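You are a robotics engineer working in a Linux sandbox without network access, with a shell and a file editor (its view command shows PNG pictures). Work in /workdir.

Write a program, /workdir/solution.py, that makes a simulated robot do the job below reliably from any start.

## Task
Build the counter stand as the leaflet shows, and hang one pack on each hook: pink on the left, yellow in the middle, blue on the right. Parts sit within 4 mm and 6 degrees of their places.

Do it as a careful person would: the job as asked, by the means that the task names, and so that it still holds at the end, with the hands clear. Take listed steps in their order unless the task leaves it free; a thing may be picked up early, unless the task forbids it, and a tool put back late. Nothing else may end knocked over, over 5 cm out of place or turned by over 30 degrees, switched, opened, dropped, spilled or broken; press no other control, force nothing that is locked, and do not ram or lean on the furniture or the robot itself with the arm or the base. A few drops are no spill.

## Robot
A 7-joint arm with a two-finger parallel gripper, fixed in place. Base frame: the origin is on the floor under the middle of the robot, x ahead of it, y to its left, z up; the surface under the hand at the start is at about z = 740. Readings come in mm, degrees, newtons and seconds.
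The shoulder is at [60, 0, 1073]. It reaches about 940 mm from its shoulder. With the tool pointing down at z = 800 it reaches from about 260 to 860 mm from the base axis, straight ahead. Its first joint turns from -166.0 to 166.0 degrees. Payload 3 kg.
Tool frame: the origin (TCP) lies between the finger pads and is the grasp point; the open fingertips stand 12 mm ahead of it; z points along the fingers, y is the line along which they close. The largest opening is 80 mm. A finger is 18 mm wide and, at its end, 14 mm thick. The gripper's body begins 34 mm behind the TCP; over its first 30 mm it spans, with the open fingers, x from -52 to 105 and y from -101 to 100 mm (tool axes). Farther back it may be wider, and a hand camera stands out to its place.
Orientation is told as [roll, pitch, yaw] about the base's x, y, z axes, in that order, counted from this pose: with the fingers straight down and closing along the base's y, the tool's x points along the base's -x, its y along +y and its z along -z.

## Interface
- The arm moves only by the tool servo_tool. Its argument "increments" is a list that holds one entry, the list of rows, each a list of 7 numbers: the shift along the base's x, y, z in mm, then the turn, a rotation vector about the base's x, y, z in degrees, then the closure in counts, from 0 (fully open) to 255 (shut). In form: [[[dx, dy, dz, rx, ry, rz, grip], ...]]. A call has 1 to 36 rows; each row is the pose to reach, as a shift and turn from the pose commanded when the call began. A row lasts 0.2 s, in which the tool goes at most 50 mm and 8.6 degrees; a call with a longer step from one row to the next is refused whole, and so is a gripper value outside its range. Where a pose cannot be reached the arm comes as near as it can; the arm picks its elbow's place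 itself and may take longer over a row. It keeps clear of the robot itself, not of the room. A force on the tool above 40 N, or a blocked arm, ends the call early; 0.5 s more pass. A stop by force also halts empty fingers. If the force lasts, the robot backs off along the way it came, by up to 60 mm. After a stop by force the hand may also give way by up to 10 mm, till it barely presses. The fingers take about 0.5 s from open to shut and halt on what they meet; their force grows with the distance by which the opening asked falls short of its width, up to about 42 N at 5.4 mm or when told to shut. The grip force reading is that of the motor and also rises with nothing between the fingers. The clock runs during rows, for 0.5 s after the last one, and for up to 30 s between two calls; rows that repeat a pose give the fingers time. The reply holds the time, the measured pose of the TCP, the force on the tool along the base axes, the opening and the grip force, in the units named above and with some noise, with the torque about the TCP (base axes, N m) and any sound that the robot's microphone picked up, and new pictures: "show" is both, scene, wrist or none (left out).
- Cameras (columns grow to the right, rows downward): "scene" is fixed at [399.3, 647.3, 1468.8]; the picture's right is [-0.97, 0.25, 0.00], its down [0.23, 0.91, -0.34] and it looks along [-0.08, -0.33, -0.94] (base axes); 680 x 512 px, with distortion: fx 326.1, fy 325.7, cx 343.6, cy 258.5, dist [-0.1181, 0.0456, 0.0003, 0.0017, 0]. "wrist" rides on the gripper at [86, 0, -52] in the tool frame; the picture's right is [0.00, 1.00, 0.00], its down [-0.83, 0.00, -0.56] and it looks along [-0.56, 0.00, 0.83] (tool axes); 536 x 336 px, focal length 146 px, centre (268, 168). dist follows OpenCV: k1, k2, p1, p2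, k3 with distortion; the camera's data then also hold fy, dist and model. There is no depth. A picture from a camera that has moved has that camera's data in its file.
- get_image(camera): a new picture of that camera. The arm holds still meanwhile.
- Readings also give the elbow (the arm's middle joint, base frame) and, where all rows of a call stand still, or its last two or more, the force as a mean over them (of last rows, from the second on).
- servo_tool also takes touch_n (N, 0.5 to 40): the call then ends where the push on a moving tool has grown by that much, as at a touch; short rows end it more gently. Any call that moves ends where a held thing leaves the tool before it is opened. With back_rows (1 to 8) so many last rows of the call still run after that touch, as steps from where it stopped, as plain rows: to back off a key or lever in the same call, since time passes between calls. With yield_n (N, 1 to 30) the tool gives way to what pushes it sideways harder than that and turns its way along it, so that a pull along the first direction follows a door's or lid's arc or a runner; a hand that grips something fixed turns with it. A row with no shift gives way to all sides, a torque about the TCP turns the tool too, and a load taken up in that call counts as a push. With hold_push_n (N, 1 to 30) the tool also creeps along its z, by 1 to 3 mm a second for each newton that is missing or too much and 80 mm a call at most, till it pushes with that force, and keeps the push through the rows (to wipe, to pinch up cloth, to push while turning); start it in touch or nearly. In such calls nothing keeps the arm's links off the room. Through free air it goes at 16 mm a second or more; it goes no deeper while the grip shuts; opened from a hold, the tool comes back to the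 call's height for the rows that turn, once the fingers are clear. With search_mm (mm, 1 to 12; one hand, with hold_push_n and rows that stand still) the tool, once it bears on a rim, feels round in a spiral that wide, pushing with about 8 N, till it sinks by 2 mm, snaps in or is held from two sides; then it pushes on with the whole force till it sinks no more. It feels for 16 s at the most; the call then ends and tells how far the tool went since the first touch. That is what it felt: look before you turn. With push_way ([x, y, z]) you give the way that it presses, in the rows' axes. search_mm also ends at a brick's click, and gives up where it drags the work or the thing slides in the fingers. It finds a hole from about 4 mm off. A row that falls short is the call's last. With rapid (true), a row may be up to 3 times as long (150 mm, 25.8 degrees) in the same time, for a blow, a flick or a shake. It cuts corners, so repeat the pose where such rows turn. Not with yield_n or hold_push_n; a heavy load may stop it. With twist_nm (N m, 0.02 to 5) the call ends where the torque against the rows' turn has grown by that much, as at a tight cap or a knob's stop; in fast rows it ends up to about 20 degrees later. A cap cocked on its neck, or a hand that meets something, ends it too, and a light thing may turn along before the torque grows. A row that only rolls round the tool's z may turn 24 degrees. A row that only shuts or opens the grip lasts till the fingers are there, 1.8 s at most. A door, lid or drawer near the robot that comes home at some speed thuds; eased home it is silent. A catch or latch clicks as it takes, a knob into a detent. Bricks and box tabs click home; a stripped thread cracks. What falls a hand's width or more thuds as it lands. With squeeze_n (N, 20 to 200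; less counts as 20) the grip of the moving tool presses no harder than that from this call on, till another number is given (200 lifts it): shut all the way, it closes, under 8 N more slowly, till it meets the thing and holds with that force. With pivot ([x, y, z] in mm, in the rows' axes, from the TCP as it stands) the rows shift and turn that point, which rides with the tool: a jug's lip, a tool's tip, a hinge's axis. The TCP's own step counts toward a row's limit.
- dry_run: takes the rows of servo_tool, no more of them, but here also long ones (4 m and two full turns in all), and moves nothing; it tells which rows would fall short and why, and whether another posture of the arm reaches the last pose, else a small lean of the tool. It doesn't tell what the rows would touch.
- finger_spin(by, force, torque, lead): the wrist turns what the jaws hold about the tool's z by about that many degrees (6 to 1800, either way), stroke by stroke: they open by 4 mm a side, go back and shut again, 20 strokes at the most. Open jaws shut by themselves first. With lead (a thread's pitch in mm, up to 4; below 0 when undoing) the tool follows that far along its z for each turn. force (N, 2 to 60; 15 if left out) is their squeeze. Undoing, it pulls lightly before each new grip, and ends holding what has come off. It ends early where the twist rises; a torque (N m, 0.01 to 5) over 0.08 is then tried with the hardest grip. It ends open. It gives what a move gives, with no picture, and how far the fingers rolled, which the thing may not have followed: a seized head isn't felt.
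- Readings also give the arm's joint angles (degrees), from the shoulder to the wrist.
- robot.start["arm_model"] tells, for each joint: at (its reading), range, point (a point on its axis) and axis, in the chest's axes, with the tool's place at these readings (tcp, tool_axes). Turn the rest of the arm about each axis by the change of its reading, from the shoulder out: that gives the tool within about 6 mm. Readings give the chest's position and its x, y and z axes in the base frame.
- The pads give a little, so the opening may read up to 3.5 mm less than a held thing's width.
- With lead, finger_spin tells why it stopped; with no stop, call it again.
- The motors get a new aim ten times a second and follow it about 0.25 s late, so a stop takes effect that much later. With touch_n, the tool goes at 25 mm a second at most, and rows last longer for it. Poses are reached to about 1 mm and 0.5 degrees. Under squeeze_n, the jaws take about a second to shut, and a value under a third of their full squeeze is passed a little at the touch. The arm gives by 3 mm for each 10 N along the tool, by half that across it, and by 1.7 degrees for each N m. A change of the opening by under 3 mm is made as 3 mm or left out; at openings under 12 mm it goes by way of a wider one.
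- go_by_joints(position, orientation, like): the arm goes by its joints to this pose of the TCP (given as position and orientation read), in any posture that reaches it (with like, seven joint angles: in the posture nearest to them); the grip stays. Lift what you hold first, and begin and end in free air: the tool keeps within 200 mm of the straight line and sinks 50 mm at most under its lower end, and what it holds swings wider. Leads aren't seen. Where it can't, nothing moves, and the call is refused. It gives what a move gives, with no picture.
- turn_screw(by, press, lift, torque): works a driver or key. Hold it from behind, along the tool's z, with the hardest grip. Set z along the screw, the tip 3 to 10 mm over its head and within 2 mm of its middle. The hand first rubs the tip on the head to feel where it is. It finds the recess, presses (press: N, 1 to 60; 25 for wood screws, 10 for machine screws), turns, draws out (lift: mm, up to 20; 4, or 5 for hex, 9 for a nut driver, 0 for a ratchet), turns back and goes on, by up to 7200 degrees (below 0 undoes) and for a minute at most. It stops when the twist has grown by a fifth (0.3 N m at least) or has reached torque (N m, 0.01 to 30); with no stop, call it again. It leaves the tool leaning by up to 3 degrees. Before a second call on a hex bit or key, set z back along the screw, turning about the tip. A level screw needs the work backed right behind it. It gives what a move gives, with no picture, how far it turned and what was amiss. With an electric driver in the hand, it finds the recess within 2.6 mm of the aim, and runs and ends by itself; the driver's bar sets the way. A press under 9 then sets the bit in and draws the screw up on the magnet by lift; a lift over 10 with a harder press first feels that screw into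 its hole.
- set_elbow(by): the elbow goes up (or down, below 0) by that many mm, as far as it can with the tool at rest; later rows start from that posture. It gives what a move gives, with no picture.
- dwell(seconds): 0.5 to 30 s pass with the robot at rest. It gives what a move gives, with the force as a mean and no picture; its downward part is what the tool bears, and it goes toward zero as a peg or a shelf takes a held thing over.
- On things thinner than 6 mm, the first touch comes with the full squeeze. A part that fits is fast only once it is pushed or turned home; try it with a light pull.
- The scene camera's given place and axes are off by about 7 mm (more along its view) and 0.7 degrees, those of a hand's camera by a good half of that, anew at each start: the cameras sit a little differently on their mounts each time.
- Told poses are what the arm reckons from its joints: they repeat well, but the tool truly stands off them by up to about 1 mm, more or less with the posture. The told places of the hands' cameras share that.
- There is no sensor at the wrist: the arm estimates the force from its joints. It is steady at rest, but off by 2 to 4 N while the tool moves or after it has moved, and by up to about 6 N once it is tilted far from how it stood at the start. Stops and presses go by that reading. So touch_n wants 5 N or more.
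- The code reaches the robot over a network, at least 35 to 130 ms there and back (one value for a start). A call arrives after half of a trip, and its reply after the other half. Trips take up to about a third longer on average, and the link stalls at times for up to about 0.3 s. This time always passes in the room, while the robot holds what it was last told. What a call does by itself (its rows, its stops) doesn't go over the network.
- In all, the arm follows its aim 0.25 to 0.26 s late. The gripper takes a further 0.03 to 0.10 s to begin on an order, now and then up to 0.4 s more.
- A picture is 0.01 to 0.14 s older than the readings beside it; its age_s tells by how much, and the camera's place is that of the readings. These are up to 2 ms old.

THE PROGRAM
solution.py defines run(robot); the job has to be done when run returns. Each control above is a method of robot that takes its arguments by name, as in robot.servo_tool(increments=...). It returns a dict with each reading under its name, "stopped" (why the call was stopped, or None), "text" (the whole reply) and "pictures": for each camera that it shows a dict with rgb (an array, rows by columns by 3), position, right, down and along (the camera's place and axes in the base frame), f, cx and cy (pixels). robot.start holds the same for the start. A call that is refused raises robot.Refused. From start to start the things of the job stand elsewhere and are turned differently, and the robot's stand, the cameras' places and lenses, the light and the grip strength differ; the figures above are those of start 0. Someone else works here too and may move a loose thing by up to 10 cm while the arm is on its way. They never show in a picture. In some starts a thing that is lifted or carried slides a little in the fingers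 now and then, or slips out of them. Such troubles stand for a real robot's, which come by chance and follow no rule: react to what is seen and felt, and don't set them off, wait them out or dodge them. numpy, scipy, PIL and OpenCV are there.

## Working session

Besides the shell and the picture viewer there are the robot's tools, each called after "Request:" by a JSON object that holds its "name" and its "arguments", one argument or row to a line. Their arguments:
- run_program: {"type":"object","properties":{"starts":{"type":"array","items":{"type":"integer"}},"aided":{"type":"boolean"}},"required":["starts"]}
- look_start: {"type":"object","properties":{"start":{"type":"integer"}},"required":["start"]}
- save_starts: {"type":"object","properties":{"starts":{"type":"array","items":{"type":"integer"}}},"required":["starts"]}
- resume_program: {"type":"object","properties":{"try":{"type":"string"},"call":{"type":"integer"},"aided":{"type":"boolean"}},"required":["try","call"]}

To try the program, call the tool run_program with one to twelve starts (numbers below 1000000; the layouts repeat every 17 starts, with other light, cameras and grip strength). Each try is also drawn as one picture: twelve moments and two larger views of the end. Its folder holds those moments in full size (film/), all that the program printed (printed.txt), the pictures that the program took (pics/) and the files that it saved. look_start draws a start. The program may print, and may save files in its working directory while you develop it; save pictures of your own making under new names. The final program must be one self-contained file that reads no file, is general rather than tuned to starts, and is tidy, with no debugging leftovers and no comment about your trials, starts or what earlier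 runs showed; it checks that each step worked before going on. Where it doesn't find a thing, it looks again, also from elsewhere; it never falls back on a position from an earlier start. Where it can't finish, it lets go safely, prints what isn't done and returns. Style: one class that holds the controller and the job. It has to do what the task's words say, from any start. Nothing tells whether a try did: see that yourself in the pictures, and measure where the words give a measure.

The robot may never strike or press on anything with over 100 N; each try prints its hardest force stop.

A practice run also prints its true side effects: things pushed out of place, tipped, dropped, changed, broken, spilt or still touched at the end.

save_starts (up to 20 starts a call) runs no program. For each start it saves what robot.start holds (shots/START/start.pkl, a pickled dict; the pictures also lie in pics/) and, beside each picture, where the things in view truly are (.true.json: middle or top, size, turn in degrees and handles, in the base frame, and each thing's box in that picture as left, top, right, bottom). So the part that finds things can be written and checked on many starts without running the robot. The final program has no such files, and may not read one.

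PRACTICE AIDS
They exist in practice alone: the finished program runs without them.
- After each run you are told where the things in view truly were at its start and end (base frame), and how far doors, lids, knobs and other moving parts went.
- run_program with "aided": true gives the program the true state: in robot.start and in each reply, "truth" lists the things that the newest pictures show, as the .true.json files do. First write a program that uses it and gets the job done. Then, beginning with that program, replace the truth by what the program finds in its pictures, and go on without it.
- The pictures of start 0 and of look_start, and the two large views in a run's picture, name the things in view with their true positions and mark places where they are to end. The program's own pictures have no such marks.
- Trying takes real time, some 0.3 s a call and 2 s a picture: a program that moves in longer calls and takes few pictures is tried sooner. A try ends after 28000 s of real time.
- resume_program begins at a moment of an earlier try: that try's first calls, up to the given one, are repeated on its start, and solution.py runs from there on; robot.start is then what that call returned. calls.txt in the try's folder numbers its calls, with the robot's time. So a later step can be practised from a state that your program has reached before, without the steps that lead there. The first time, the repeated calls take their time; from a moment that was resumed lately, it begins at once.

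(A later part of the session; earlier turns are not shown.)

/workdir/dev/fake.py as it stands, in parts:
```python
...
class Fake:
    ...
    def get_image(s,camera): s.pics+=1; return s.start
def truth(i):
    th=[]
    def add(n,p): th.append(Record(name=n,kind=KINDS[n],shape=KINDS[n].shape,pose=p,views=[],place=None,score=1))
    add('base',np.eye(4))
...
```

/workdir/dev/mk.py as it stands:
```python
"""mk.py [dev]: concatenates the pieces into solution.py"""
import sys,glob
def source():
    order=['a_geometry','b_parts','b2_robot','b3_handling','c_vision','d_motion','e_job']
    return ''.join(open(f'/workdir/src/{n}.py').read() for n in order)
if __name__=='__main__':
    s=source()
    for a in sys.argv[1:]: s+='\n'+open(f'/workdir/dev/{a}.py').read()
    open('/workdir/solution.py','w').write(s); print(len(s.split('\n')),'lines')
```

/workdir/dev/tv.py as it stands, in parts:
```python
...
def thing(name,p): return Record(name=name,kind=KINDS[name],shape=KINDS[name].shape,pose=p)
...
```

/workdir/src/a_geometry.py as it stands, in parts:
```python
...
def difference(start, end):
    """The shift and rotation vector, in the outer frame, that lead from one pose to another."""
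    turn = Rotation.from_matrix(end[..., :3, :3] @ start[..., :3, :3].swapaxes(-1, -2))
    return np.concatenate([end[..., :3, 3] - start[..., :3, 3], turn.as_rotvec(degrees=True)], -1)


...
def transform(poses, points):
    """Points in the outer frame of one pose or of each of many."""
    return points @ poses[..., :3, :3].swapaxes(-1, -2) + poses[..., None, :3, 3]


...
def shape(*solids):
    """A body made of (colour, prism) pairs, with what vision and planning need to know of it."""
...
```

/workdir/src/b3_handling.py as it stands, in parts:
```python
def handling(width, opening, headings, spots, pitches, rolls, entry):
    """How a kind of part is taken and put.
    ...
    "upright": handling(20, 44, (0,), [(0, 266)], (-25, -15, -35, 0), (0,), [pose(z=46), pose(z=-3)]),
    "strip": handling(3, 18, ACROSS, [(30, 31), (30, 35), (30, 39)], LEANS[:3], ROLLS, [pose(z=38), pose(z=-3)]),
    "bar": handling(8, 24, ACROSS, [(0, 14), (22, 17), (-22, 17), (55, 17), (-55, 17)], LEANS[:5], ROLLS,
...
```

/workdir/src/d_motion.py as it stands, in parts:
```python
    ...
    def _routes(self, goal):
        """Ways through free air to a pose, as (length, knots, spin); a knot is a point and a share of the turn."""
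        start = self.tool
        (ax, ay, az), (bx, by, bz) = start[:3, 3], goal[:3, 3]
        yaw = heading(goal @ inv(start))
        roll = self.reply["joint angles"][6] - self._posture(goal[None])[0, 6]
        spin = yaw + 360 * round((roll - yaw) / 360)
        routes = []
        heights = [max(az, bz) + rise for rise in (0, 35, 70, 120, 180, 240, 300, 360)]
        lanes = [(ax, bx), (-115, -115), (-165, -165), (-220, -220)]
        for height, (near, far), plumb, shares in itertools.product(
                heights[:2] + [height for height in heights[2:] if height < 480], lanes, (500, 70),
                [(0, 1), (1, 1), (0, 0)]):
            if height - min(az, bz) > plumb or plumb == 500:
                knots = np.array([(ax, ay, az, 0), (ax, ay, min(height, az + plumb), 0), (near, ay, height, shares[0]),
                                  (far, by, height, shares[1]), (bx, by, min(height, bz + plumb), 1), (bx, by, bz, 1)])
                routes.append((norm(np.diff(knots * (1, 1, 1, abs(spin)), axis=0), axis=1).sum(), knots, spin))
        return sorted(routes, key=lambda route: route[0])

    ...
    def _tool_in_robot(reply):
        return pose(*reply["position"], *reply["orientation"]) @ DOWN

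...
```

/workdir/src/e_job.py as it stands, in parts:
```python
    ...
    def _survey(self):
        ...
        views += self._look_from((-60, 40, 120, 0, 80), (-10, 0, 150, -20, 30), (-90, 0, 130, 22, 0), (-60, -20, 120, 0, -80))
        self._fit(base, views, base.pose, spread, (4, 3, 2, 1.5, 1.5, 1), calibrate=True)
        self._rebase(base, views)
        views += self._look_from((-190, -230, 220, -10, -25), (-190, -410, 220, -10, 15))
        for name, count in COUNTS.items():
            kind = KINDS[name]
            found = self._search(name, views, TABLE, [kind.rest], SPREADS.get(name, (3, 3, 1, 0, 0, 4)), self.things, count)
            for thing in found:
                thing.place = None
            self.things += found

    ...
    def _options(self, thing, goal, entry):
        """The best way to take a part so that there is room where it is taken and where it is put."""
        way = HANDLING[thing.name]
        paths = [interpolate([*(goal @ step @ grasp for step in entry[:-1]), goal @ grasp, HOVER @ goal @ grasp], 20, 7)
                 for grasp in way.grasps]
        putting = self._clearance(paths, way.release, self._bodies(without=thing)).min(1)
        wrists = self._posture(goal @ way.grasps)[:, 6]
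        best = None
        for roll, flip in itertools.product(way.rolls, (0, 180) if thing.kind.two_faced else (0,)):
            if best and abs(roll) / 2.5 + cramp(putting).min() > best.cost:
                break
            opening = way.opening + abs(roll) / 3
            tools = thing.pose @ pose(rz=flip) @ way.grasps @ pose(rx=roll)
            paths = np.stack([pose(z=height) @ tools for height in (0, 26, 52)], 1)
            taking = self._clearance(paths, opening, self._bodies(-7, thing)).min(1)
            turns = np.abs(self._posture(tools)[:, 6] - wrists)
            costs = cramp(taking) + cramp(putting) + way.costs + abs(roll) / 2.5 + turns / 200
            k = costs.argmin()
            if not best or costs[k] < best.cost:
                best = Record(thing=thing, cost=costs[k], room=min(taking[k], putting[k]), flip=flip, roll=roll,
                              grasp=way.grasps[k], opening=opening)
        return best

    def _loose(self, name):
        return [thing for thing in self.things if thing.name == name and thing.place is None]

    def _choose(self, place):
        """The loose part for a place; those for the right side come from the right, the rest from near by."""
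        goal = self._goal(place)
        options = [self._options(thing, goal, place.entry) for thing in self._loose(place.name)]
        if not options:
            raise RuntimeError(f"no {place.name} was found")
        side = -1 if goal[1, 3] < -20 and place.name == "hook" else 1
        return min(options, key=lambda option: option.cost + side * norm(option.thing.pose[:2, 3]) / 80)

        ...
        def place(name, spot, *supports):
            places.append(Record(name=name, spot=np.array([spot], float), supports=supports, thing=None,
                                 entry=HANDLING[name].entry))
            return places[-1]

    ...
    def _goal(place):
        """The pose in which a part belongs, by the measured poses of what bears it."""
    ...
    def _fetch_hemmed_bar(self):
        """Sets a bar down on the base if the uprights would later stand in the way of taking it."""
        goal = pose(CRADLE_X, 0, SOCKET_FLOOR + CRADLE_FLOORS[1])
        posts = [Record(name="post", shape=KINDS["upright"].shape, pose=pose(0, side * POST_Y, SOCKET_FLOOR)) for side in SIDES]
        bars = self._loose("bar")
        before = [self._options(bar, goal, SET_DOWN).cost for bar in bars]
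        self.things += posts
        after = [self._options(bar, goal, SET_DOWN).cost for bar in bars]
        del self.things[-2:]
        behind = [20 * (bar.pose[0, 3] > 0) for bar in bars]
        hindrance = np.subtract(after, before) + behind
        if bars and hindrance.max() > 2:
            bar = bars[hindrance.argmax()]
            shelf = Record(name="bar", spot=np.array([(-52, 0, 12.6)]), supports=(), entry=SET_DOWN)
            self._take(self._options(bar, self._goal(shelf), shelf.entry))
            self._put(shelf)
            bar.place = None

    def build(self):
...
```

```bash
cd /workdir; df -h /workdir | tail -1; python3 - <<'E'
s=open('src/d_motion.py').read()
s=s.replace("lanes, (500, 70),","lanes, (500, 70, 10),")
open('src/d_motion.py','w').write(s)
s=open('src/b3_handling.py').read()
s=s.replace('"strip": handling(3, 18,','"strip": handling(3, 14,')
open('src/b3_handling.py','w').write(s)
s=open('src/e_job.py').read()
s=s.replace("abs(roll) / 3\n","abs(roll) / 5\n")
s=s.replace("options = [self._options(thing, goal, place.entry) for thing in self._loose(place.name)]","""things = self._loose(place.name)
        things = [thing for thing in things if thing.shelved] or things
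        options = [self._options(thing, goal, place.entry) for thing in things]""")
s=s.replace("            bar.place = None\n","            bar.place, bar.shelved = None, True\n").replace("                thing.place = None\n","                thing.place, thing.shelved = None, False\n")
open('src/e_job.py','w').write(s)
s=open('dev/fake.py').read()
s=s.replace("place=None,score=1","place=None,shelved=False,score=1")
open('dev/fake.py','w').write(s)
E
cat > dev/log.py <<'E'
# ---- development wrapper
import pickle, time, traceback
np.set_printoptions(precision=1, suppress=True, linewidth=200)
LOG = []
def show(T): return np.r_[T[:3, 3], Rotation.from_matrix(T[:3, :3]).as_euler('xyz', degrees=True)]
def note(*a):
    LOG.append(' '.join(str(x) for x in a))
USUAL = ('clock', 'position', 'orientation', 'ft_force', 'ft_torque', 'opening', 'finger_force', 'joint angles', 'elbow', 'chest position', 'chest axes', 'mean force', "joints allow a turn about the tool's z of", 'stops so far')
class Tape:
    def __init__(s, robot):
        s.robot, s.start, s.Refused, s.tape, s.b, s.pics = robot, robot.start, robot.Refused, [], None, 0
        s.keep('start', {}, robot.start)
    def keep(s, name, k, r):
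        r = dict(r)
        if r.get('pictures'):
            r['pictures'] = {c: dict(p, rgb=cv2.imencode('.png', np.asarray(p['rgb']))[1].tobytes()) for c, p in r['pictures'].items()}
        s.tape.append((name, k, r))
    def __getattr__(s, name):
        def call(**k):
            r = getattr(s.robot, name)(**k); s.keep(name, k, r); n = len(s.tape) - 1
            if name == 'get_image':
                s.truth = r.get('truth', []); note('  #%d photo' % n); return r
            extra = [l[:150] for l in r['text'].split('\n') if l.split(':')[0] not in USUAL]
            T = inv(s.b.frame) @ s.b._tool_in_robot(r) @ DOWN
            note('  #%d %.0fs' % (n, r['clock']), name if name != 'servo_tool' else ('feel' if 'touch_n' in k else 'move'), show(T), 'F', r['ft_force'], 'op', r['opening'], 'q3 %.0f q4 %.0f q6 %.0f' % tuple(np.array(r['joint angles'])[[2, 3, 5]]), *extra)
            return r
        return call
class Logged(StandBuilder):
    def true(s, thing):
        c = transform(s.frame @ thing.pose, thing.shape.middle[None])[0]
        T = sorted(getattr(s.robot, 'truth', []), key=lambda t: norm(t['centre'] - c))[:1]
        return ' '.join('| truth-est %s yaw %s tilt %s' % ((t['centre'] - c) @ s.frame[:3, :3], t['yaw'], t['tilt']) for t in T if norm(t['centre'] - c) < 60)
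    def _survey(s):
        t = time.process_time(); super()._survey()
        note('SURVEY frame', show(s.frame), 'eye', difference(np.eye(4), s.eye), 'white', s.white.round(2).tolist(), 'cpu %.0f' % (time.process_time() - t))
        for th in s.things[1:]: note('   ', th.name, '%.2f' % th.score, show(th.pose))
    def _refit(s, thing, views, *a, **k):
        before = thing.pose; r = super()._refit(thing, views, *a, **k)
        note('    fit', thing.name, 'held' if thing is s.held else '', '%.2f' % r, show(thing.pose), 'moved', difference(before, thing.pose), s.true(thing)); return r
    def _search(s, name, *a, **k):
        f = super()._search(name, *a, **k)
        if s.hand_rim < 10 and s.things[1:] and hasattr(s, 'surveyed'): note('    search', name, [('%.2f' % t.score, show(t.pose).round().tolist()) for t in f])
        return f
    def _take(s, o):
        s.surveyed = True
        note('TAKE', o.thing.name, show(o.thing.pose), 'grasp', show(o.grasp @ DOWN), 'roll', o.roll, 'flip', o.flip, 'room %.1f' % o.room); return super()._take(o)
    def _put(s, place):
        note('PUT', place.name, show(s._goal(place))); return super()._put(place)
def run(robot):
    tape = Tape(robot); b = Logged(tape); tape.b = b; t = time.time()
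    try: b.build()
    except Exception:
        note(traceback.format_exc()); print(traceback.format_exc()[-300:])
        try: tape.get_image(camera='wrist'); tape.get_image(camera='scene')
        except Exception: pass
    note('real %.0f cpu %.0f' % (time.time() - t, time.process_time())); print(LOG[-1], 'calls', len(tape.tape))
    open('log.txt', 'w').write('\n'.join(LOG) + '\n'); pickle.dump(tape.tape, open('tape.pkl', 'wb'))
E
cd dev; export OMP_NUM_THREADS=1; (python3 fake.py 1 2 > /tmp/f1 2>&1 & python3 fake.py 13 16 > /tmp/f2 2>&1; wait); cat /tmp/f1 /tmp/f2; python3 mk.py log
```

```text
/dev/vda        252G  1.8G   80G   3% /
1 views 10 up:14 up:17 str-17:4 ba:9 ho/-16:7 ho/-16:7 ho/12:8 bl:2 pi:2 ye:2 bar-11:7 ho/-6:9 ho/-6:9 ho/36:7 bl:2 pi:2 ye:2 he:20 | rows 534s calls 232 pics 71 elbow 14 q3 54 cpu 21
2 views 8 up:14 up:18 st:6 ba:9 ho/-16:7 ho/-16:7 ho/12:8 bl:2 pi:2 ye:2 ba/24:4 ho/-6:9 ho/-6:9 ho/36:7 bl:2 pi:2 ye:2 he:17 | rows 542s calls 229 pics 65 elbow 12 q3 64 cpu 23
13 views 10 bao22:5 up:14 up:20 str-6:8 bao22:5 ho/-16:7 ho/-16:7 ho:9 bl:2 pi:2 ye:2 ba:17 ho/-6:9 ho/-19:8 ho/36:7 bl:2 pi:2 ye:2 he:20 | rows 546s calls 240 pics 74 elbow 11 q3 46 cpu 18
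16 views 10 bao55:5 up:14 up:20 str-17:4 bao22:5 ho/-16:7 ho/-16:7 ho:9 bl:2 pi:2 ye:2 ba:14 ho/-6:9 ho/-19:8 ho/36:7 bl:2 pi:2 ye:2 he:20 | rows 547s calls 238 pics 74 elbow 9 q3 50 cpu 18
1119 lines
```

Request:
{"name": "run_program", "arguments": {
  "starts": [4,0,9],
  "aided": true
}}

```text
start 4: the program ran to its end; ended at 633 s after 307 calls; force stops 0; side effects: none; picture: runs/012_start4/film.png
truly, at the start (base frame, mm): stand upright middle [650.0, -400.0, 890.0], turned -90.0 degrees; stand upright middle [650.0, -480.0, 890.0], turned -90.0 degrees; notched bar middle [516.0, 85.0, 759.0], turned 0.0 degrees; display hook middle [554.0, -375.0, 781.0], turned -90.0 degrees; hair clip pack middle [402.0, -470.0, 794.0], turned -90.0 degrees; display hook middle [554.0, -415.0, 781.0], turned -90.0 degrees; hair band pack middle [402.0, -550.0, 794.0], turned -90.0 degrees; display hook middle [554.0, -455.0, 781.0], turned -90.0 degrees; hair pin pack middle [402.0, -390.0, 794.0], turned -90.0 degrees; notched bar middle [516.0, 135.0, 759.0], turned 0.0 degrees; display hook middle [554.0, -495.0, 781.0], turned -90.0 degrees; hair clip pack middle [460.0, -550.0, 794.0], turned -90.0 degrees; display hook middle [554.0, -535.0, 781.0], turned -90.0 degrees; hair band pack middle [460.0, -390.0, 794.0], turned -90.0 degrees; display hook middle [554.0, -575.0, 781.0], turned -90.0 degrees; hair pin pack middle [460.0, -470.0, 794.0], turned -90.0 degrees
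truly, at the end (base frame, mm): stand upright middle [583.0, -10.0, 896.0], turned -90.0 degrees; stand upright middle [583.0, -290.0, 896.0], turned -90.0 degrees; notched bar middle [577.0, -151.0, 858.0], turned -90.0 degrees; display hook middle [548.0, -149.0, 984.0], turned -90.0 degrees; hair clip pack middle [545.0, -66.0, 808.0], turned -90.0 degrees; display hook middle [548.0, -64.0, 984.0], turned -90.0 degrees; hair band pack middle [543.0, -150.0, 930.0], turned -90.0 degrees; display hook middle [550.0, -66.0, 862.0], turned -90.0 degrees; hair pin pack middle [544.0, -237.0, 808.0], turned -90.0 degrees; notched bar middle [576.0, -149.0, 980.0], turned 90.0 degrees; display hook middle [550.0, -151.0, 862.0], turned -90.0 degrees; hair clip pack middle [542.0, -67.0, 930.0], turned -87.0 degrees; display hook middle [548.0, -234.0, 984.0], turned -90.0 degrees; hair band pack middle [545.0, -151.0, 808.0], turned -90.0 degrees; display hook middle [550.0, -236.0, 862.0], turned -90.0 degrees; hair pin pack middle [543.0, -234.0, 930.0], turned -90.0 degrees
real 697 cpu 35 calls 308

start 0: the program ran to its end; ended at 610 s after 295 calls; force stops 0; side effects: none; picture: runs/012_start0/film.png
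truly, at the start (base frame, mm): stand upright middle [707.0, 283.0, 890.0], turned -45.0 degrees; stand upright middle [763.0, 226.0, 890.0], turned -45.0 degrees; notched bar middle [269.0, 531.0, 759.0], turned 45.0 degrees; display hook middle [622.0, 233.0, 781.0], turned -45.0 degrees; hair clip pack middle [581.0, 58.0, 794.0], turned -45.0 degrees; display hook middle [650.0, 204.0, 781.0], turned -45.0 degrees; hair band pack middle [638.0, 1.0, 794.0], turned -45.0 degrees; display hook middle [678.0, 176.0, 781.0], turned -45.0 degrees; hair pin pack middle [525.0, 115.0, 794.0], turned -45.0 degrees; notched bar middle [234.0, 566.0, 759.0], turned 45.0 degrees; display hook middle [706.0, 148.0, 781.0], turned -45.0 degrees; hair clip pack middle [679.0, 42.0, 794.0], turned -45.0 degrees; display hook middle [735.0, 120.0, 781.0], turned -45.0 degrees; hair band pack middle [566.0, 156.0, 794.0], turned -45.0 degrees; display hook middle [763.0, 91.0, 781.0], turned -45.0 degrees; hair pin pack middle [622.0, 99.0, 794.0], turned -45.0 degrees
truly, at the end (base frame, mm): stand upright middle [384.0, 511.0, 896.0], turned -45.0 degrees; stand upright middle [582.0, 313.0, 896.0], turned -45.0 degrees; notched bar middle [479.0, 408.0, 858.0], turned -45.0 degrees; display hook middle [459.0, 387.0, 984.0], turned -45.0 degrees; hair clip pack middle [396.0, 445.0, 808.0], turned -45.0 degrees; display hook middle [460.0, 388.0, 862.0], turned -45.0 degrees; hair band pack middle [455.0, 383.0, 930.0], turned -45.0 degrees; display hook middle [520.0, 328.0, 862.0], turned -45.0 degrees; hair pin pack middle [516.0, 324.0, 808.0], turned -45.0 degrees; notched bar middle [478.0, 407.0, 980.0], turned -45.0 degrees; display hook middle [400.0, 449.0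, 862.0], turned -45.0 degrees; hair clip pack middle [396.0, 444.0, 930.0], turned -45.0 degrees; display hook middle [399.0, 447.0, 984.0], turned -45.0 degrees; hair band pack middle [456.0, 385.0, 808.0], turned -45.0 degrees; display hook middle [519.0, 327.0, 984.0], turned -45.0 degrees; hair pin pack middle [514.0, 324.0, 930.0], turned -45.0 degrees
real 674 cpu 34 calls 296

start 9: the program ran to its end; ended at 141 s after 71 calls; force stops 1, the hardest at 40 N; side effects: none; picture: runs/012_start9/film.png
truly, at the start (base frame, mm): stand upright middle [778.0, 353.0, 890.0], turned -45.0 degrees; stand upright middle [834.0, 297.0, 890.0], turned -45.0 degrees; notched bar middle [333.0, 549.0, 751.0], turned 43.0 degrees; display hook middle [692.0, 303.0, 781.0], turned -45.0 degrees; hair clip pack middle [652.0, 129.0, 794.0], turned -45.0 degrees; display hook middle [721.0, 275.0, 781.0], turned -45.0 degrees; hair band pack middle [709.0, 72.0, 794.0], turned -45.0 degrees; display hook middle [749.0, 247.0, 781.0], turned -45.0 degrees; hair pin pack middle [595.0, 185.0, 794.0], turned -45.0 degrees; notched bar middle [122.0, 777.0, 751.0], turned -131.0 degrees; display hook middle [777.0, 218.0, 781.0], turned -45.0 degrees; hair clip pack middle [750.0, 113.0, 794.0], turned -45.0 degrees; display hook middle [806.0, 190.0, 781.0], turned -45.0 degrees; hair band pack middle [636.0, 226.0, 794.0], turned -45.0 degrees; display hook middle [834.0, 162.0, 781.0], turned -45.0 degrees; hair pin pack middle [693.0, 170.0, 794.0], turned -45.0 degrees
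truly, at the end (base frame, mm): stand upright middle [456.0, 583.0, 896.0], turned -45.0 degrees; stand upright middle [654.0, 385.0, 896.0], turned -45.0 degrees; notched bar middle [333.0, 549.0, 751.0], turned 43.0 degrees; display hook middle [692.0, 303.0, 781.0], turned -45.0 degrees; hair clip pack middle [652.0, 129.0, 794.0], turned -45.0 degrees; display hook middle [721.0, 275.0, 781.0], turned -45.0 degrees; hair band pack middle [709.0, 72.0, 794.0], turned -45.0 degrees; display hook middle [749.0, 247.0, 781.0], turned -45.0 degrees; hair pin pack middle [595.0, 185.0, 794.0], turned -45.0 degrees; notched bar middle [122.0, 777.0, 751.0], turned -131.0 degrees; display hook middle [777.0, 218.0, 781.0], turned -45.0 degrees; hair clip pack middle [750.0, 113.0, 794.0], turned -45.0 degrees; display hook middle [806.0, 190.0, 781.0], turned -45.0 degrees; hair band pack middle [636.0, 226.0, 794.0], turned -45.0 degrees; display hook middle [834.0, 162.0, 781.0], turned -45.0 degrees; hair pin pack middle [693.0, 170.0, 794.0], turned -45.0 degrees
                                                                                            ~~~~~~~~~~~~~^^^
  File "solution.py", line 945, in _take
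    raise RuntimeError(f"the fingers met something on their way to the {thing.name}")
RuntimeError: the fingers met something on their way to the bar

real 158 cpu 15 calls 72
```

View /workdir/runs/012_start4/film.png

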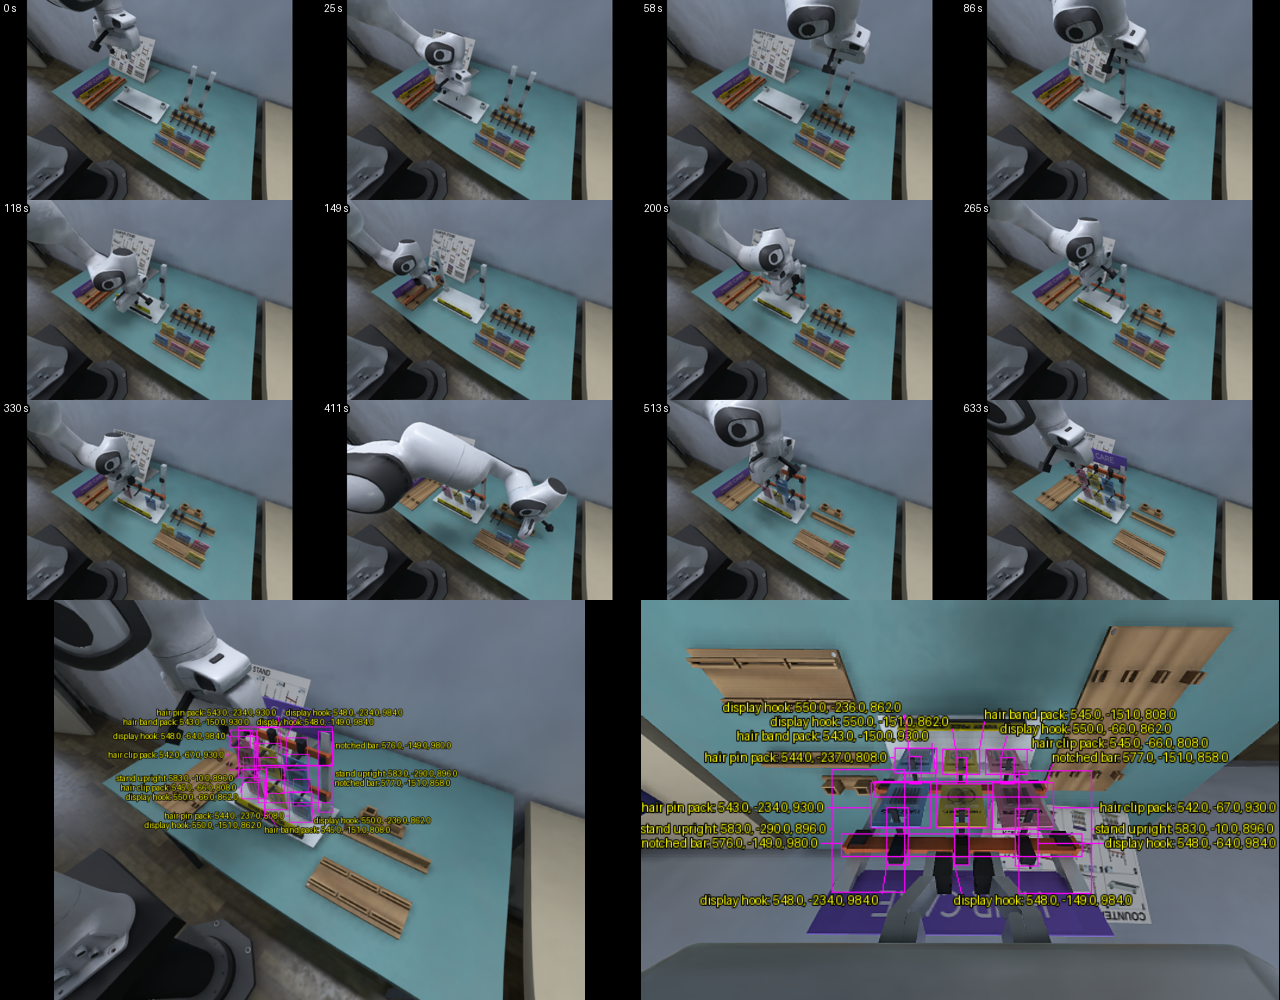

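```bash
cd /workdir; sed -n '/SURVEY/,$p' runs/012_start4/log.txt | sed 's/  */ /g; s/\[ /[/g' | cut -c1-200 | head -150
```

```text
SURVEY frame [591.1 -150.2 740.9 -0.1 0. -0. ] eye [-2.8 1.7 -5.6 0.5 0.2 -0.3] white [0.9300000071525574, 1.0, 1.0499999523162842] cpu 12
 leaflet 0.68 [148.6 306.3 1. -0.7 30.3 -6. ]
 header 0.59 [-74.7 386. 5.7 0. 0.7 -89.8]
 strip 0.86 [-93.1 334.1 9. 0.2 -0.8 -97.6]
 bar 0.78 [-75. 235.5 8.5 -0.1 1.5 -90. ]
 bar 0.77 [-75.1 285.4 8.6 -0.1 1.2 -89.9]
 upright 0.61 [65.5 -250. 7.2 0. -0. 0.7]
 upright 0.57 [66. -330.1 6.7 0. -0.1 0.9]
 pink 0.76 [-189. -320. 8.1 -0. -0.1 -0.1]
 pink 0.71 [-130.6 -400.3 7.3 -0. -0. 0.4]
 yellow 0.71 [-188.8 -400.6 7. -0.1 -0. 0.2]
 yellow 0.64 [-131.3 -240.6 7.4 -0.1 0.1 -0.3]
 blue 0.63 [-189.2 -239.9 7.7 -0. 0. -0.2]
 blue 0.61 [-131.3 -320.1 7.6 0. 0.1 0.8]
 hook 0.74 [-10.2 -225.4 39. -0.1 -2. -0.2]
 hook 0.71 [-10.3 -265.3 38.9 0. -2. -0.3]
 hook 0.68 [-10.3 -305.1 38.8 0. -2. -0.1]
 hook 0.67 [-10.3 -345. 38.7 0. -2. 0.3]
 hook 0.62 [-10.2 -385. 38.6 0. -2.1 0.3]
 hook 0.59 [-10.2 -425.2 38.5 -0. -2. -0.1]
TAKE upright [65.5 -250. 7.2 0. -0. 0.7] grasp [0. 0. 266. 0. -25. 0.] roll 0 flip 0 room 13.8
 #26 50s move [65.6 -250. 325.1 0.2 -25. 0.6] F [-1.1, 1.0, -1.0] op 44.2 q3 -20 q4 97 q6 46
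 #27 photo
 fit upright 0.64 [65.4 -250. 7.2 0.1 0. 1. ] moved [-0.1 0.1 0. 0. 0. 0.3] | truth-est [-0.3 0.3 -0.7] yaw -90.0 tilt 0
 #28 54s feel [65.2 -250.3 272.8 0.2 -25. 1. ] F [0.4, 0.8, -0.9] op 44.2 q3 -18 q4 100 q6 41
 #29 55s move [65.3 -250.3 272.9 0.1 -25. 1.1] F [0.3, 0.8, -0.7] op 19.8 q3 -18 q4 100 q6 41
 #30 58s feel [65.2 -250.2 324.5 0.2 -25. 1.1] F [-2.2, 1.3, -3.3] op 19.8 q3 -19 q4 97 q6 46
PUT upright [0. 140. 14.3 0. 0. 0. ]
 #31 63s move [0.1 139.6 326.7 -0.1 -24.7 0.1] F [0.6, 1.7, -3.0] op 19.8 q3 1 q4 141 q6 26
 #32 photo
 fit upright held 0.61 [-1.6 138.6 61.1 -0.2 0.6 -0. ] moved [-0.4 -0.5 0.2 -0.1 0.2 -0. ] | truth-est [-0.7 0.7 -0.1] yaw -90.0 tilt 0
 #33 64s feel [-1.1 139.9 325.7 0.2 -25.2 -0. ] F [-0.9, 1.4, -1.4] op 19.8 q3 0 q4 142 q6 25
 #34 67s feel [-0.5 140.1 279.3 0.1 -25.3 -0. ] F [0.4, 0.6, 3.2] op 19.8 q3 0 q4 145 q6 17
 #35 68s move [-0.4 140.1 279.3 0.1 -25.2 -0. ] F [-0.1, 1.1, -0.3] op 29.8 q3 0 q4 145 q6 17
 #36 71s feel [-1.2 139.9 328.4 0.1 -25.2 -0. ] F [-0.5, 1.9, -1.1] op 29.8 q3 0 q4 142 q6 25
 #37 photo
 fit upright 0.75 [-0.6 139.7 13.5 -0. 0.3 -0.1] moved [-0.6 -0.3 -0.8 -0. 0.3 -0.1] | truth-est [-0. 0.2 -0.4] yaw -90.0 tilt 0
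TAKE upright [66. -330.1 6.7 0. -0.1 0.9] grasp [0. 0. 266. 0. -25. 0.] roll 0 flip 0 room 20.0
 #38 75s move [65.8 -330. 325.3 0.1 -25.5 0.6] F [-0.3, 0.4, 0.2] op 43.8 q3 -20 q4 82 q6 53
 #39 photo
 fit upright 0.63 [65.8 -330.2 7. 0. -0.1 0.3] moved [-0.3 -0.1 0.3 0. 0.1 -0.6] | truth-est [-0.4 0.2 -0.6] yaw -90.0 tilt 0
 #40 79s feel [65.3 -329.9 272.4 -0.2 -25. 0.7] F [-0.6, -0.8, 0.4] op 43.8 q3 -18 q4 85 q6 48
 #41 80s move [65.3 -329.9 272.3 -0.1 -25. 0.3] F [0.0, 0.5, 0.3] op 19.8 q3 -18 q4 85 q6 48
 #42 83s feel [65.7 -329.9 325.4 -0.2 -25. 0.4] F [-0.5, 1.9, -3.1] op 19.8 q3 -19 q4 82 q6 53
PUT upright [0. -140. 14.3 0. 0. 0. ]
 #43 86s move [-0.4 -139.9 325.3 0.1 -25. 0.1] F [0.6, 1.4, -0.5] op 19.8 q3 -18 q4 124 q6 34
 #44 photo
 fit upright held 0.65 [-1.1 -139.3 59.9 0.1 0.3 0.1] moved [-1.2 0.2 -0.1 0. 0.3 -0. ] | truth-est [-0.4 0.5 -0.3] yaw -90.0 tilt 0
 #45 87s feel [-0.4 -140. 325.3 0.1 -25. 0.1] F [0.6, 1.4, -0.7] op 19.8 q3 -18 q4 124 q6 34
 #46 90s feel [-0.7 -141.2 278.7 0.2 -25.2 0.1] F [0.4, 1.9, 2.8] op 19.8 q3 -17 q4 127 q6 29
 #47 92s move [-0.5 -141.1 278.7 0.1 -25.2 0.1] F [-0.1, 1.6, 0.3] op 29.8 q3 -17 q4 127 q6 29
 #48 95s feel [-0.7 -140.6 329. 0.1 -25.2 0.1] F [-0.7, 1.4, -2.1] op 29.8 q3 -18 q4 124 q6 35
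 #49 photo
 fit upright 0.69 [0.1 -140.6 13.3 -0. 0.1 0.1] moved [0.1 -0.6 -1. -0. 0.1 0.1] | truth-est [-0.3 0.5 -0.6] yaw -90.0 tilt 0
TAKE strip [-93.1 334.1 9. 0.2 -0.8 -97.6] grasp [-0. -30. 39. 0. 0. 90.] roll 0 flip 180 room 7.6
 #50 101s move [-58.1 292. 328.4 -0.3 -2.2 158.1] F [-0.1, 1.5, -1.3] op 13.8 q3 3 q4 128 q6 62
 #51 103s move [-63.7 330.2 100.2 0.8 0.3 172.4] F [0.3, 1.1, -1.1] op 13.8 q3 5 q4 137 q6 27
 #52 photo
 fit strip 0.86 [-93.3 333.6 9.1 0.1 1.9 82.6] moved [-0.2 -0.6 0.1 -1.1 0.4 0.2] | truth-est [18.1 -49. -8. ] yaw 0.0 tilt 0
 #53 106s feel [-63.1 331. 47.8 1.8 -0.2 172.4] F [-0.2, 3.1, -1.1] op 13.8 q3 4 q4 135 q6 22
 #54 108s move [-63. 331.1 47.8 1.8 -0.2 172.4] F [-0.5, 3.1, -1.0] op 2.2 q3 4 q4 135 q6 22
 #55 111s feel [-62.6 331.1 99.8 1.8 -0.2 172.4] F [0.6, 0.8, -0.8] op 2.2 q3 6 q4 136 q6 28
PUT strip [-99. 0. 16. 0. 0. 0.]
 #56 118s move [-99.7 -30.2 93.2 -0.1 0. 90.2] F [-0.5, 1.3, -0.6] op 2.2 q3 -10 q4 144 q6 23
 #57 photo
 fit strip held 0.80 [-99.7 -0.1 55.5 -0.4 -0.2 0.2] moved [-0. -0.1 1.2 -0.3 -0.1 0. ] 
 #58 119s feel [-98.9 -30.8 91.5 0.2 -0.4 89.7] F [0.4, 0.9, -0.5] op 2.2 q3 -10 q4 143 q6 24
 #59 122s feel [-98.9 -29.8 53.3 0.2 -0.4 90.1] F [-0.4, 0.0, 1.0] op 2.2 q3 -8 q4 142 q6 18 stopped in row 10: the force on the tool changed by as much as was asked; the commanded pose now lies on th
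 #60 123s move [-98.9 -29.8 53.2 0.3 -0.4 90.2] F [-0.5, -0.3, -0.4] op 13.1 q3 -8 q4 142 q6 18
 #61 126s feel [-99.5 -29.6 105.1 0.2 -0.4 90.1] F [-1.0, 1.1, -1.3] op 13.1 q3 -10 q4 144 q6 26
 #62 photo
 fit strip 0.79 [-97.5 0.5 16.2 0. 0.5 0.2] moved [1.5 0.5 0.2 0. 0.5 0.2] 
 #63 130s move [-89.4 69.7 280.4 0.1 -7.9 -0.1] F [-0.2, 0.6, -1.2] op 13.1 q3 -0 q4 147 q6 42
 #64 photo
 #65 133s move [-90.7 -70.1 280.3 -0.1 -8.1 0.1] F [-0.3, 1.0, -2.1] op 13.1 q3 -12 q4 139 q6 43
 #66 photo
 fit upright 0.64 [-0. 140.1 14.3 0.1 -0. 0.1] moved [-0. 0.1 0. 0.1 -0. 0.1] | truth-est [0.2 0.2 -1.2] yaw -90.0 tilt 0
 fit upright 0.68 [0. -140.1 13.6 0.2 0.1 0.3] moved [0. -0.1 -0.7 0.2 0.1 0.3] | truth-est [-0.2 0.4 -0.9] yaw -90.0 tilt 0
TAKE bar [-75. 235.5 8.5 -0.1 1.5 -90. ] grasp [0. 0. 14. 0. 0. 90.] roll 0 flip 180 room 8.6
 #67 139s move [-76.4 209.8 315.1 -1.3 -0.8 165.2] F [-1.1, 0.6, -0.7] op 24.3 q3 -9 q4 136 q6 58
 #68 141s move [-74.7 235.5 74. -2. -0.1 -180. ] F [-0.2, 0.2, 0.0] op 24.3 q3 -7 q4 144 q6 20
 #69 photo
 fit bar 0.87 [-75. 235.4 8.6 0.1 -1.4 90. ] moved [-0. -0.1 0.1 -0.1 -0.1 -0.1] | truth-est [-0.1 -0. -0.4] yaw 0.0 tilt 0
 #70 145s feel [-74.7 234.5 22.6 -1.6 0.2 -180. ] F [0.0, 0.3, -0.9] op 24.3 q3 -3 q4 142 q6 13
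 #71 146s move [-74.6 234.6 22.7 -1.3 -0.2 -180. ] F [-0.4, 0.4, -0.4] op 7.4 q3 -4 q4 142 q6 14
 #72 149s feel [-74.7 234.8 75.3 -1.3 -0.3 -180. ] F [0.3, 1.0, -2.3] op 7.4 q3 -6 q4 144 q6 21
PUT bar [-12.2 -0.3 105.5 0. 0. 0.1]
 #73 158s move [-37.2 1.6 143.1 -0.1 0.1 90.3] F [-0.3, 1.4, -1.5] op 7.4 q3 -14 q4 134 q6 34
 #74 158s move [-37.8 2.6 142.8 -0. 0.1 89.8] F [0.0, 1.1, -2.1] op 7.4 q3 -14 q4 135 q6 34
 #75 photo
 fit bar held 0.78 [-37.8 3.2 128.7 -0.5 0. -0.1] moved [-0. 0.2 -0.1 -0.3 0. 0.1] | truth-est [-0.3 -0.3 -0.8] yaw -90.0 tilt 1
 #76 159s feel [-36.7 1.9 144.2 0.2 -0.4 89.8] F [-1.2, 0.5, -1.2] op 7.4 q3 -14 q4 134 q6 34
 #77 161s feel [-16.2 2.6 143.4 -0.2 -0.7 88.8] F [-0.1, 1.9, -2.3] op 7.4 q3 -13 q4 130 q6 35
 #78 162s feel [-15.7 -2.6 144.1 0.2 -0.4 88.3] F [-1.6, 2.4, -1.6] op 7.4 q3 -13 q4 130 q6 36
 #79 163s feel [-12.4 -2.8 143. -0.2 -0.6 89.9] F [-1.3, 0.3, -0.7] op 7.4 q3 -13 q4 129 q6 36
 #80 164s feel [-12.1 -0.9 139.9 0.2 -0.4 89.8] F [0.8, 0.9, -1.3] op 7.4 q3 -13 q4 129 q6 36
 #81 166s feel [-11.5 -1. 121.9 -0.4 -0.2 90.2] F [-1.1, 1.3, 0.1] op 7.4 q3 -12 q4 130 q6 32 stopped in row 6: the force on the tool changed by as much as was asked; the commanded pose now lies on th
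 #82 168s move [-11.6 -0.9 121.9 -0.4 -0.2 90.2] F [-0.3, 1.4, -0.9] op 18.2 q3 -12 q4 130 q6 32
 #83 170s feel [-11.4 -1.3 173.6 -0.4 -0.2 90.2] F [0.0, 0.8, -0.6] op 18.2 q3 -13 q4 129 q6 39
 #84 photo
 fit bar 0.70 [-12. -0.2 106.7 0.2 -0.1 0. ] moved [0.2 0.1 1.2 0.2 -0.1 -0. ] | truth-est [-0. 0.2 0.2] yaw -90.0 tilt 0
TAKE hook [-10.2 -425.2 38.5 -0. -2. -0.1] grasp [0. 0. 14. 0. -16. -90.] roll 0 flip 0 room 6.2
 #85 178s move [-115.2 -379.1 293.5 1.8 -14.4 -71.1] F [-0.2, 1.7, -2.6] op 31.4 q3 -33 q4 106 q6 44
 #86 181s move [-10.6 -424.9 104.2 1.7 -15.9 -90.7] F [0.4, 1.8, -0.7] op 31.4 q3 -28 q4 79 q6 39
 #87 182s set_elbow [-10.9 -425.2 104.4 1.7 -16. -90.7] F [-0.8, 1.1, -1.2] op 31.4 q3 -6 q4 79 q6 38 out of reach, approached as far as the arm can: row 1
 #88 photo
 fit hook 0.74 [-10.2 -425.2 38.8 -0.1 -2. 0.2] moved [-0. -0. 0.4 -0.1 0. 0.3] | truth-est [-0.1 0.4 0.9] yaw -90.0 tilt 2
 #89 185s feel [-10.4 -425.7 53.1 2.4 -16. -90.4] F [-0.2, 1.0, -1.9] op 31.4 q3 -4 q4 77 q6 34
 #90 187s move [-10.8 -425.9 53.1 2.3 -16. -90.4] F [-1.1, 0.4, -1.9] op 15.4 q3 -4 q4 77 q6 34
 #91 190s feel [-10.6 -425. 104.8 2.4 -16. -90.4] F [-1.6, 1.5, -1.8] op 15.4 q3 -4 q4 80 q6 37
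PUT hook [-12. -85.3 121.9 0. 0. 0. ]
 #92 197s move [-13.8 -85.8 171.8 -0.2 -15.9 -89.7] F [-1.7, 1.0, -1.6] op 15.0 q3 3 q4 126 q6 36
 #93 photo
 fit hook held 0.71 [-13.8 -84.9 158.5 0.1 0.3 0.2] moved [0.1 0.1 1. 0.1 0.1 -0. ] | truth-est [0.4 -0.1 -0.3] yaw -90.0 tilt 1
 fit bar 0.83 [-12.2 -1.2 107.1 0.2 0.1 -0. ] moved [-0.2 -0.9 0.4 -0. 0.2 -0. ] | truth-est [0.1 1.2 -0.3] yaw -90.0 tilt 0
 #94 198s feel [-14.2 -87.9 171.9 -0.2 -15.9 -90.2] F [-1.8, 2.4, -1.1] op 15.4 q3 3 q4 126 q6 36
 #95 200s feel [-14.2 -86.7 148.7 0.2 -16. -90.1] F [1.2, 0.6, 0.3] op 15.4 q3 2 q4 127 q6 33
 #96 201s feel [-12.3 -87.6 148.7 0.2 -16. -90.1] F [-1.1, 0.6, -1.2] op 15.4 q3 2 q4 126 q6 33
 #97 203s feel [-11.9 -87.2 137.2 0.3 -16.1 -90.2] F [-2.4, 2.7, 0.1] op 15.4 q3 1 q4 126 q6 32 stopped in row 5: the force on the tool changed by as much as was asked; the commanded pose now lies on 
 #98 204s move [-12. -87.3 137.2 0.3 -16. -90.2] F [-2.0, 2.8, -1.2] op 25.3 q3 1 q4 126 q6 32
 #99 207s feel [-12.4 -87.3 189.1 0.3 -16. -90.2] F [-1.7, 1.6, -2.3] op 25.3 q3 2 q4 126 q6 37
 #100 photo
 fit hook 0.77 [-12.6 -87. 123.7 0.1 -2.7 -0. ] moved [-0.3 -0.8 1.3 0.1 -2.7 -0. ] | truth-est [0.2 1. -0.1] yaw -90.0 tilt 3
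TAKE hook [-10.3 -305.1 38.8 0. -2. -0.1] grasp [0. 0. 14. 0. -16. 90.] roll 0 flip 0 room 8.0
 #101 215s move [-30. -304.6 189.2 -1.6 -16.1 67.8] F [0.7, 0.1, -1.2] op 31.4 q3 33 q4 92 q6 60
 #102 217s move [-10. -305.5 104.7 -2.3 -16.1 90.6] F [1.0, 0.6, 0.0] op 31.4 q3 32 q4 82 q6 63
 #103 218s set_elbow [-10.5 -306. 104.9 -2.4 -16.1 90.6] F [0.8, 0.6, -1.1] op 31.4 q3 14 q4 82 q6 62 out of reach, approached as far as the arm can: row 1
 #104 photo
 fit hook 0.63 [-10.5 -304.9 39. -0.1 -2. -0.4] moved [-0.2 0.2 0.2 -0.1 0.1 -0.3] | truth-est [0.2 -0.1 0.9] yaw -90.0 tilt 2
 #105 221s feel [-10.8 -304. 52.9 -1.9 -15.8 90.4] F [-0.8, -0.4, -0.4] op 31.4 q3 13 q4 81 q6 58
 #106 223s move [-10.8 -304.1 53.1 -1.9 -15.8 90.1] F [-1.5, -1.0, 0.4] op 15.4 q3 13 q4 81 q6 58
 #107 226s feel [-10.7 -304.3 104.8 -1.9 -15.9 90.1] F [0.7, -0.2, -0.8] op 15.4 q3 14 q4 82 q6 62
PUT hook [-12.2 83.8 123. 0. 0. 0. ]
 #108 233s move [-14. 84.7 173.4 -0. -15.9 90.2] F [0.7, 0.5, -1.8] op 15.4 q3 35 q4 130 q6 43
 #109 234s set_elbow [-14. 84.7 173.5 0.1 -15.9 90.2] F [0.7, 0.4, -1.8] op 15.4 q3 35 q4 130 q6 43 out of reach, approached as far as the arm can: row 1
 #110 photo
 fit hook held 0.77 [-13.9 83.4 160.3 -0.3 -0.1 0.2] moved [0.1 -0.5 1. -0.3 -0.1 -0. ] | truth-est [-0.5 0.6 0.3] yaw -90.0 tilt 0
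 fit bar 0.76 [-12.2 -1.1 107.3 0.2 -0. -0. ] moved [0. 0. 0.2 0. -0.1 0. ] | truth-est [0.1 0.2 -0.5] yaw -90.0 tilt 0
 #111 235s feel [-14.2 85. 172.4 0.2 -16.2 89.8] F [1.2, -0.9, -1.6] op 15.4 q3 35 q4 130 q6 43
 #112 237s feel [-14.2 85. 149. 0.2 -16.2 89.8] F [1.4, 0.3, 0.7] op 15.4 q3 34 q4 131 q6 40
 #113 238s feel [-12.9 84.4 150.1 0.2 -16.2 90.4] F [0.2, -1.0, 0.0] op 15.4 q3 34 q4 130 q6 40
 #114 240s feel [-11.6 84.6 137.6 0.1 -16.2 89.8] F [1.6, 0.5, 1.3] op 15.4 q3 34 q4 131 q6 38 stopped in row 5: the force on the tool changed by as much as was asked; the commanded pose now lies on t
 #115 241s move [-11.7 84.7 137.6 0.2 -16.2 89.8] F [1.8, 0.6, 0.1] op 25.3 q3 34 q4 131 q6 38
 #116 244s feel [-12. 84.6 188.7 0.2 -16.2 89.8] F [-0.6, -0.5, -0.1] op 25.3 q3 35 q4 130 q6 45
 #117 photo
 fit hook 0.76 [-12.6 83.9 123.9 0.1 -2.7 -0.2] moved [-0.4 0.1 0.6 0.1 -2.7 -0.2] | truth-est [0.2 -0. -0. ] yaw -90.0 tilt 3
TAKE hook [-10.3 -345. 38.7 0. -2. 0.3] grasp [0. 0. 14. 0. 0. 90.] roll 0 flip 0 room 8.5
 #118 251s move [-10.4 -344.5 105.4 -2. 0.1 90.3] F [0.3, 0.8, -0.6] op 31.4 q3 13 q4 86 q6 48
 #119 photo
 fit hook 0.71 [-10.6 -344.8 39. 0. -2.1 -0.1] moved [-0.2 0.2 0.3 0. -0.1 -0.4] | truth-est [0.2 -0.2 0.9] yaw -90.0 tilt 2
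```

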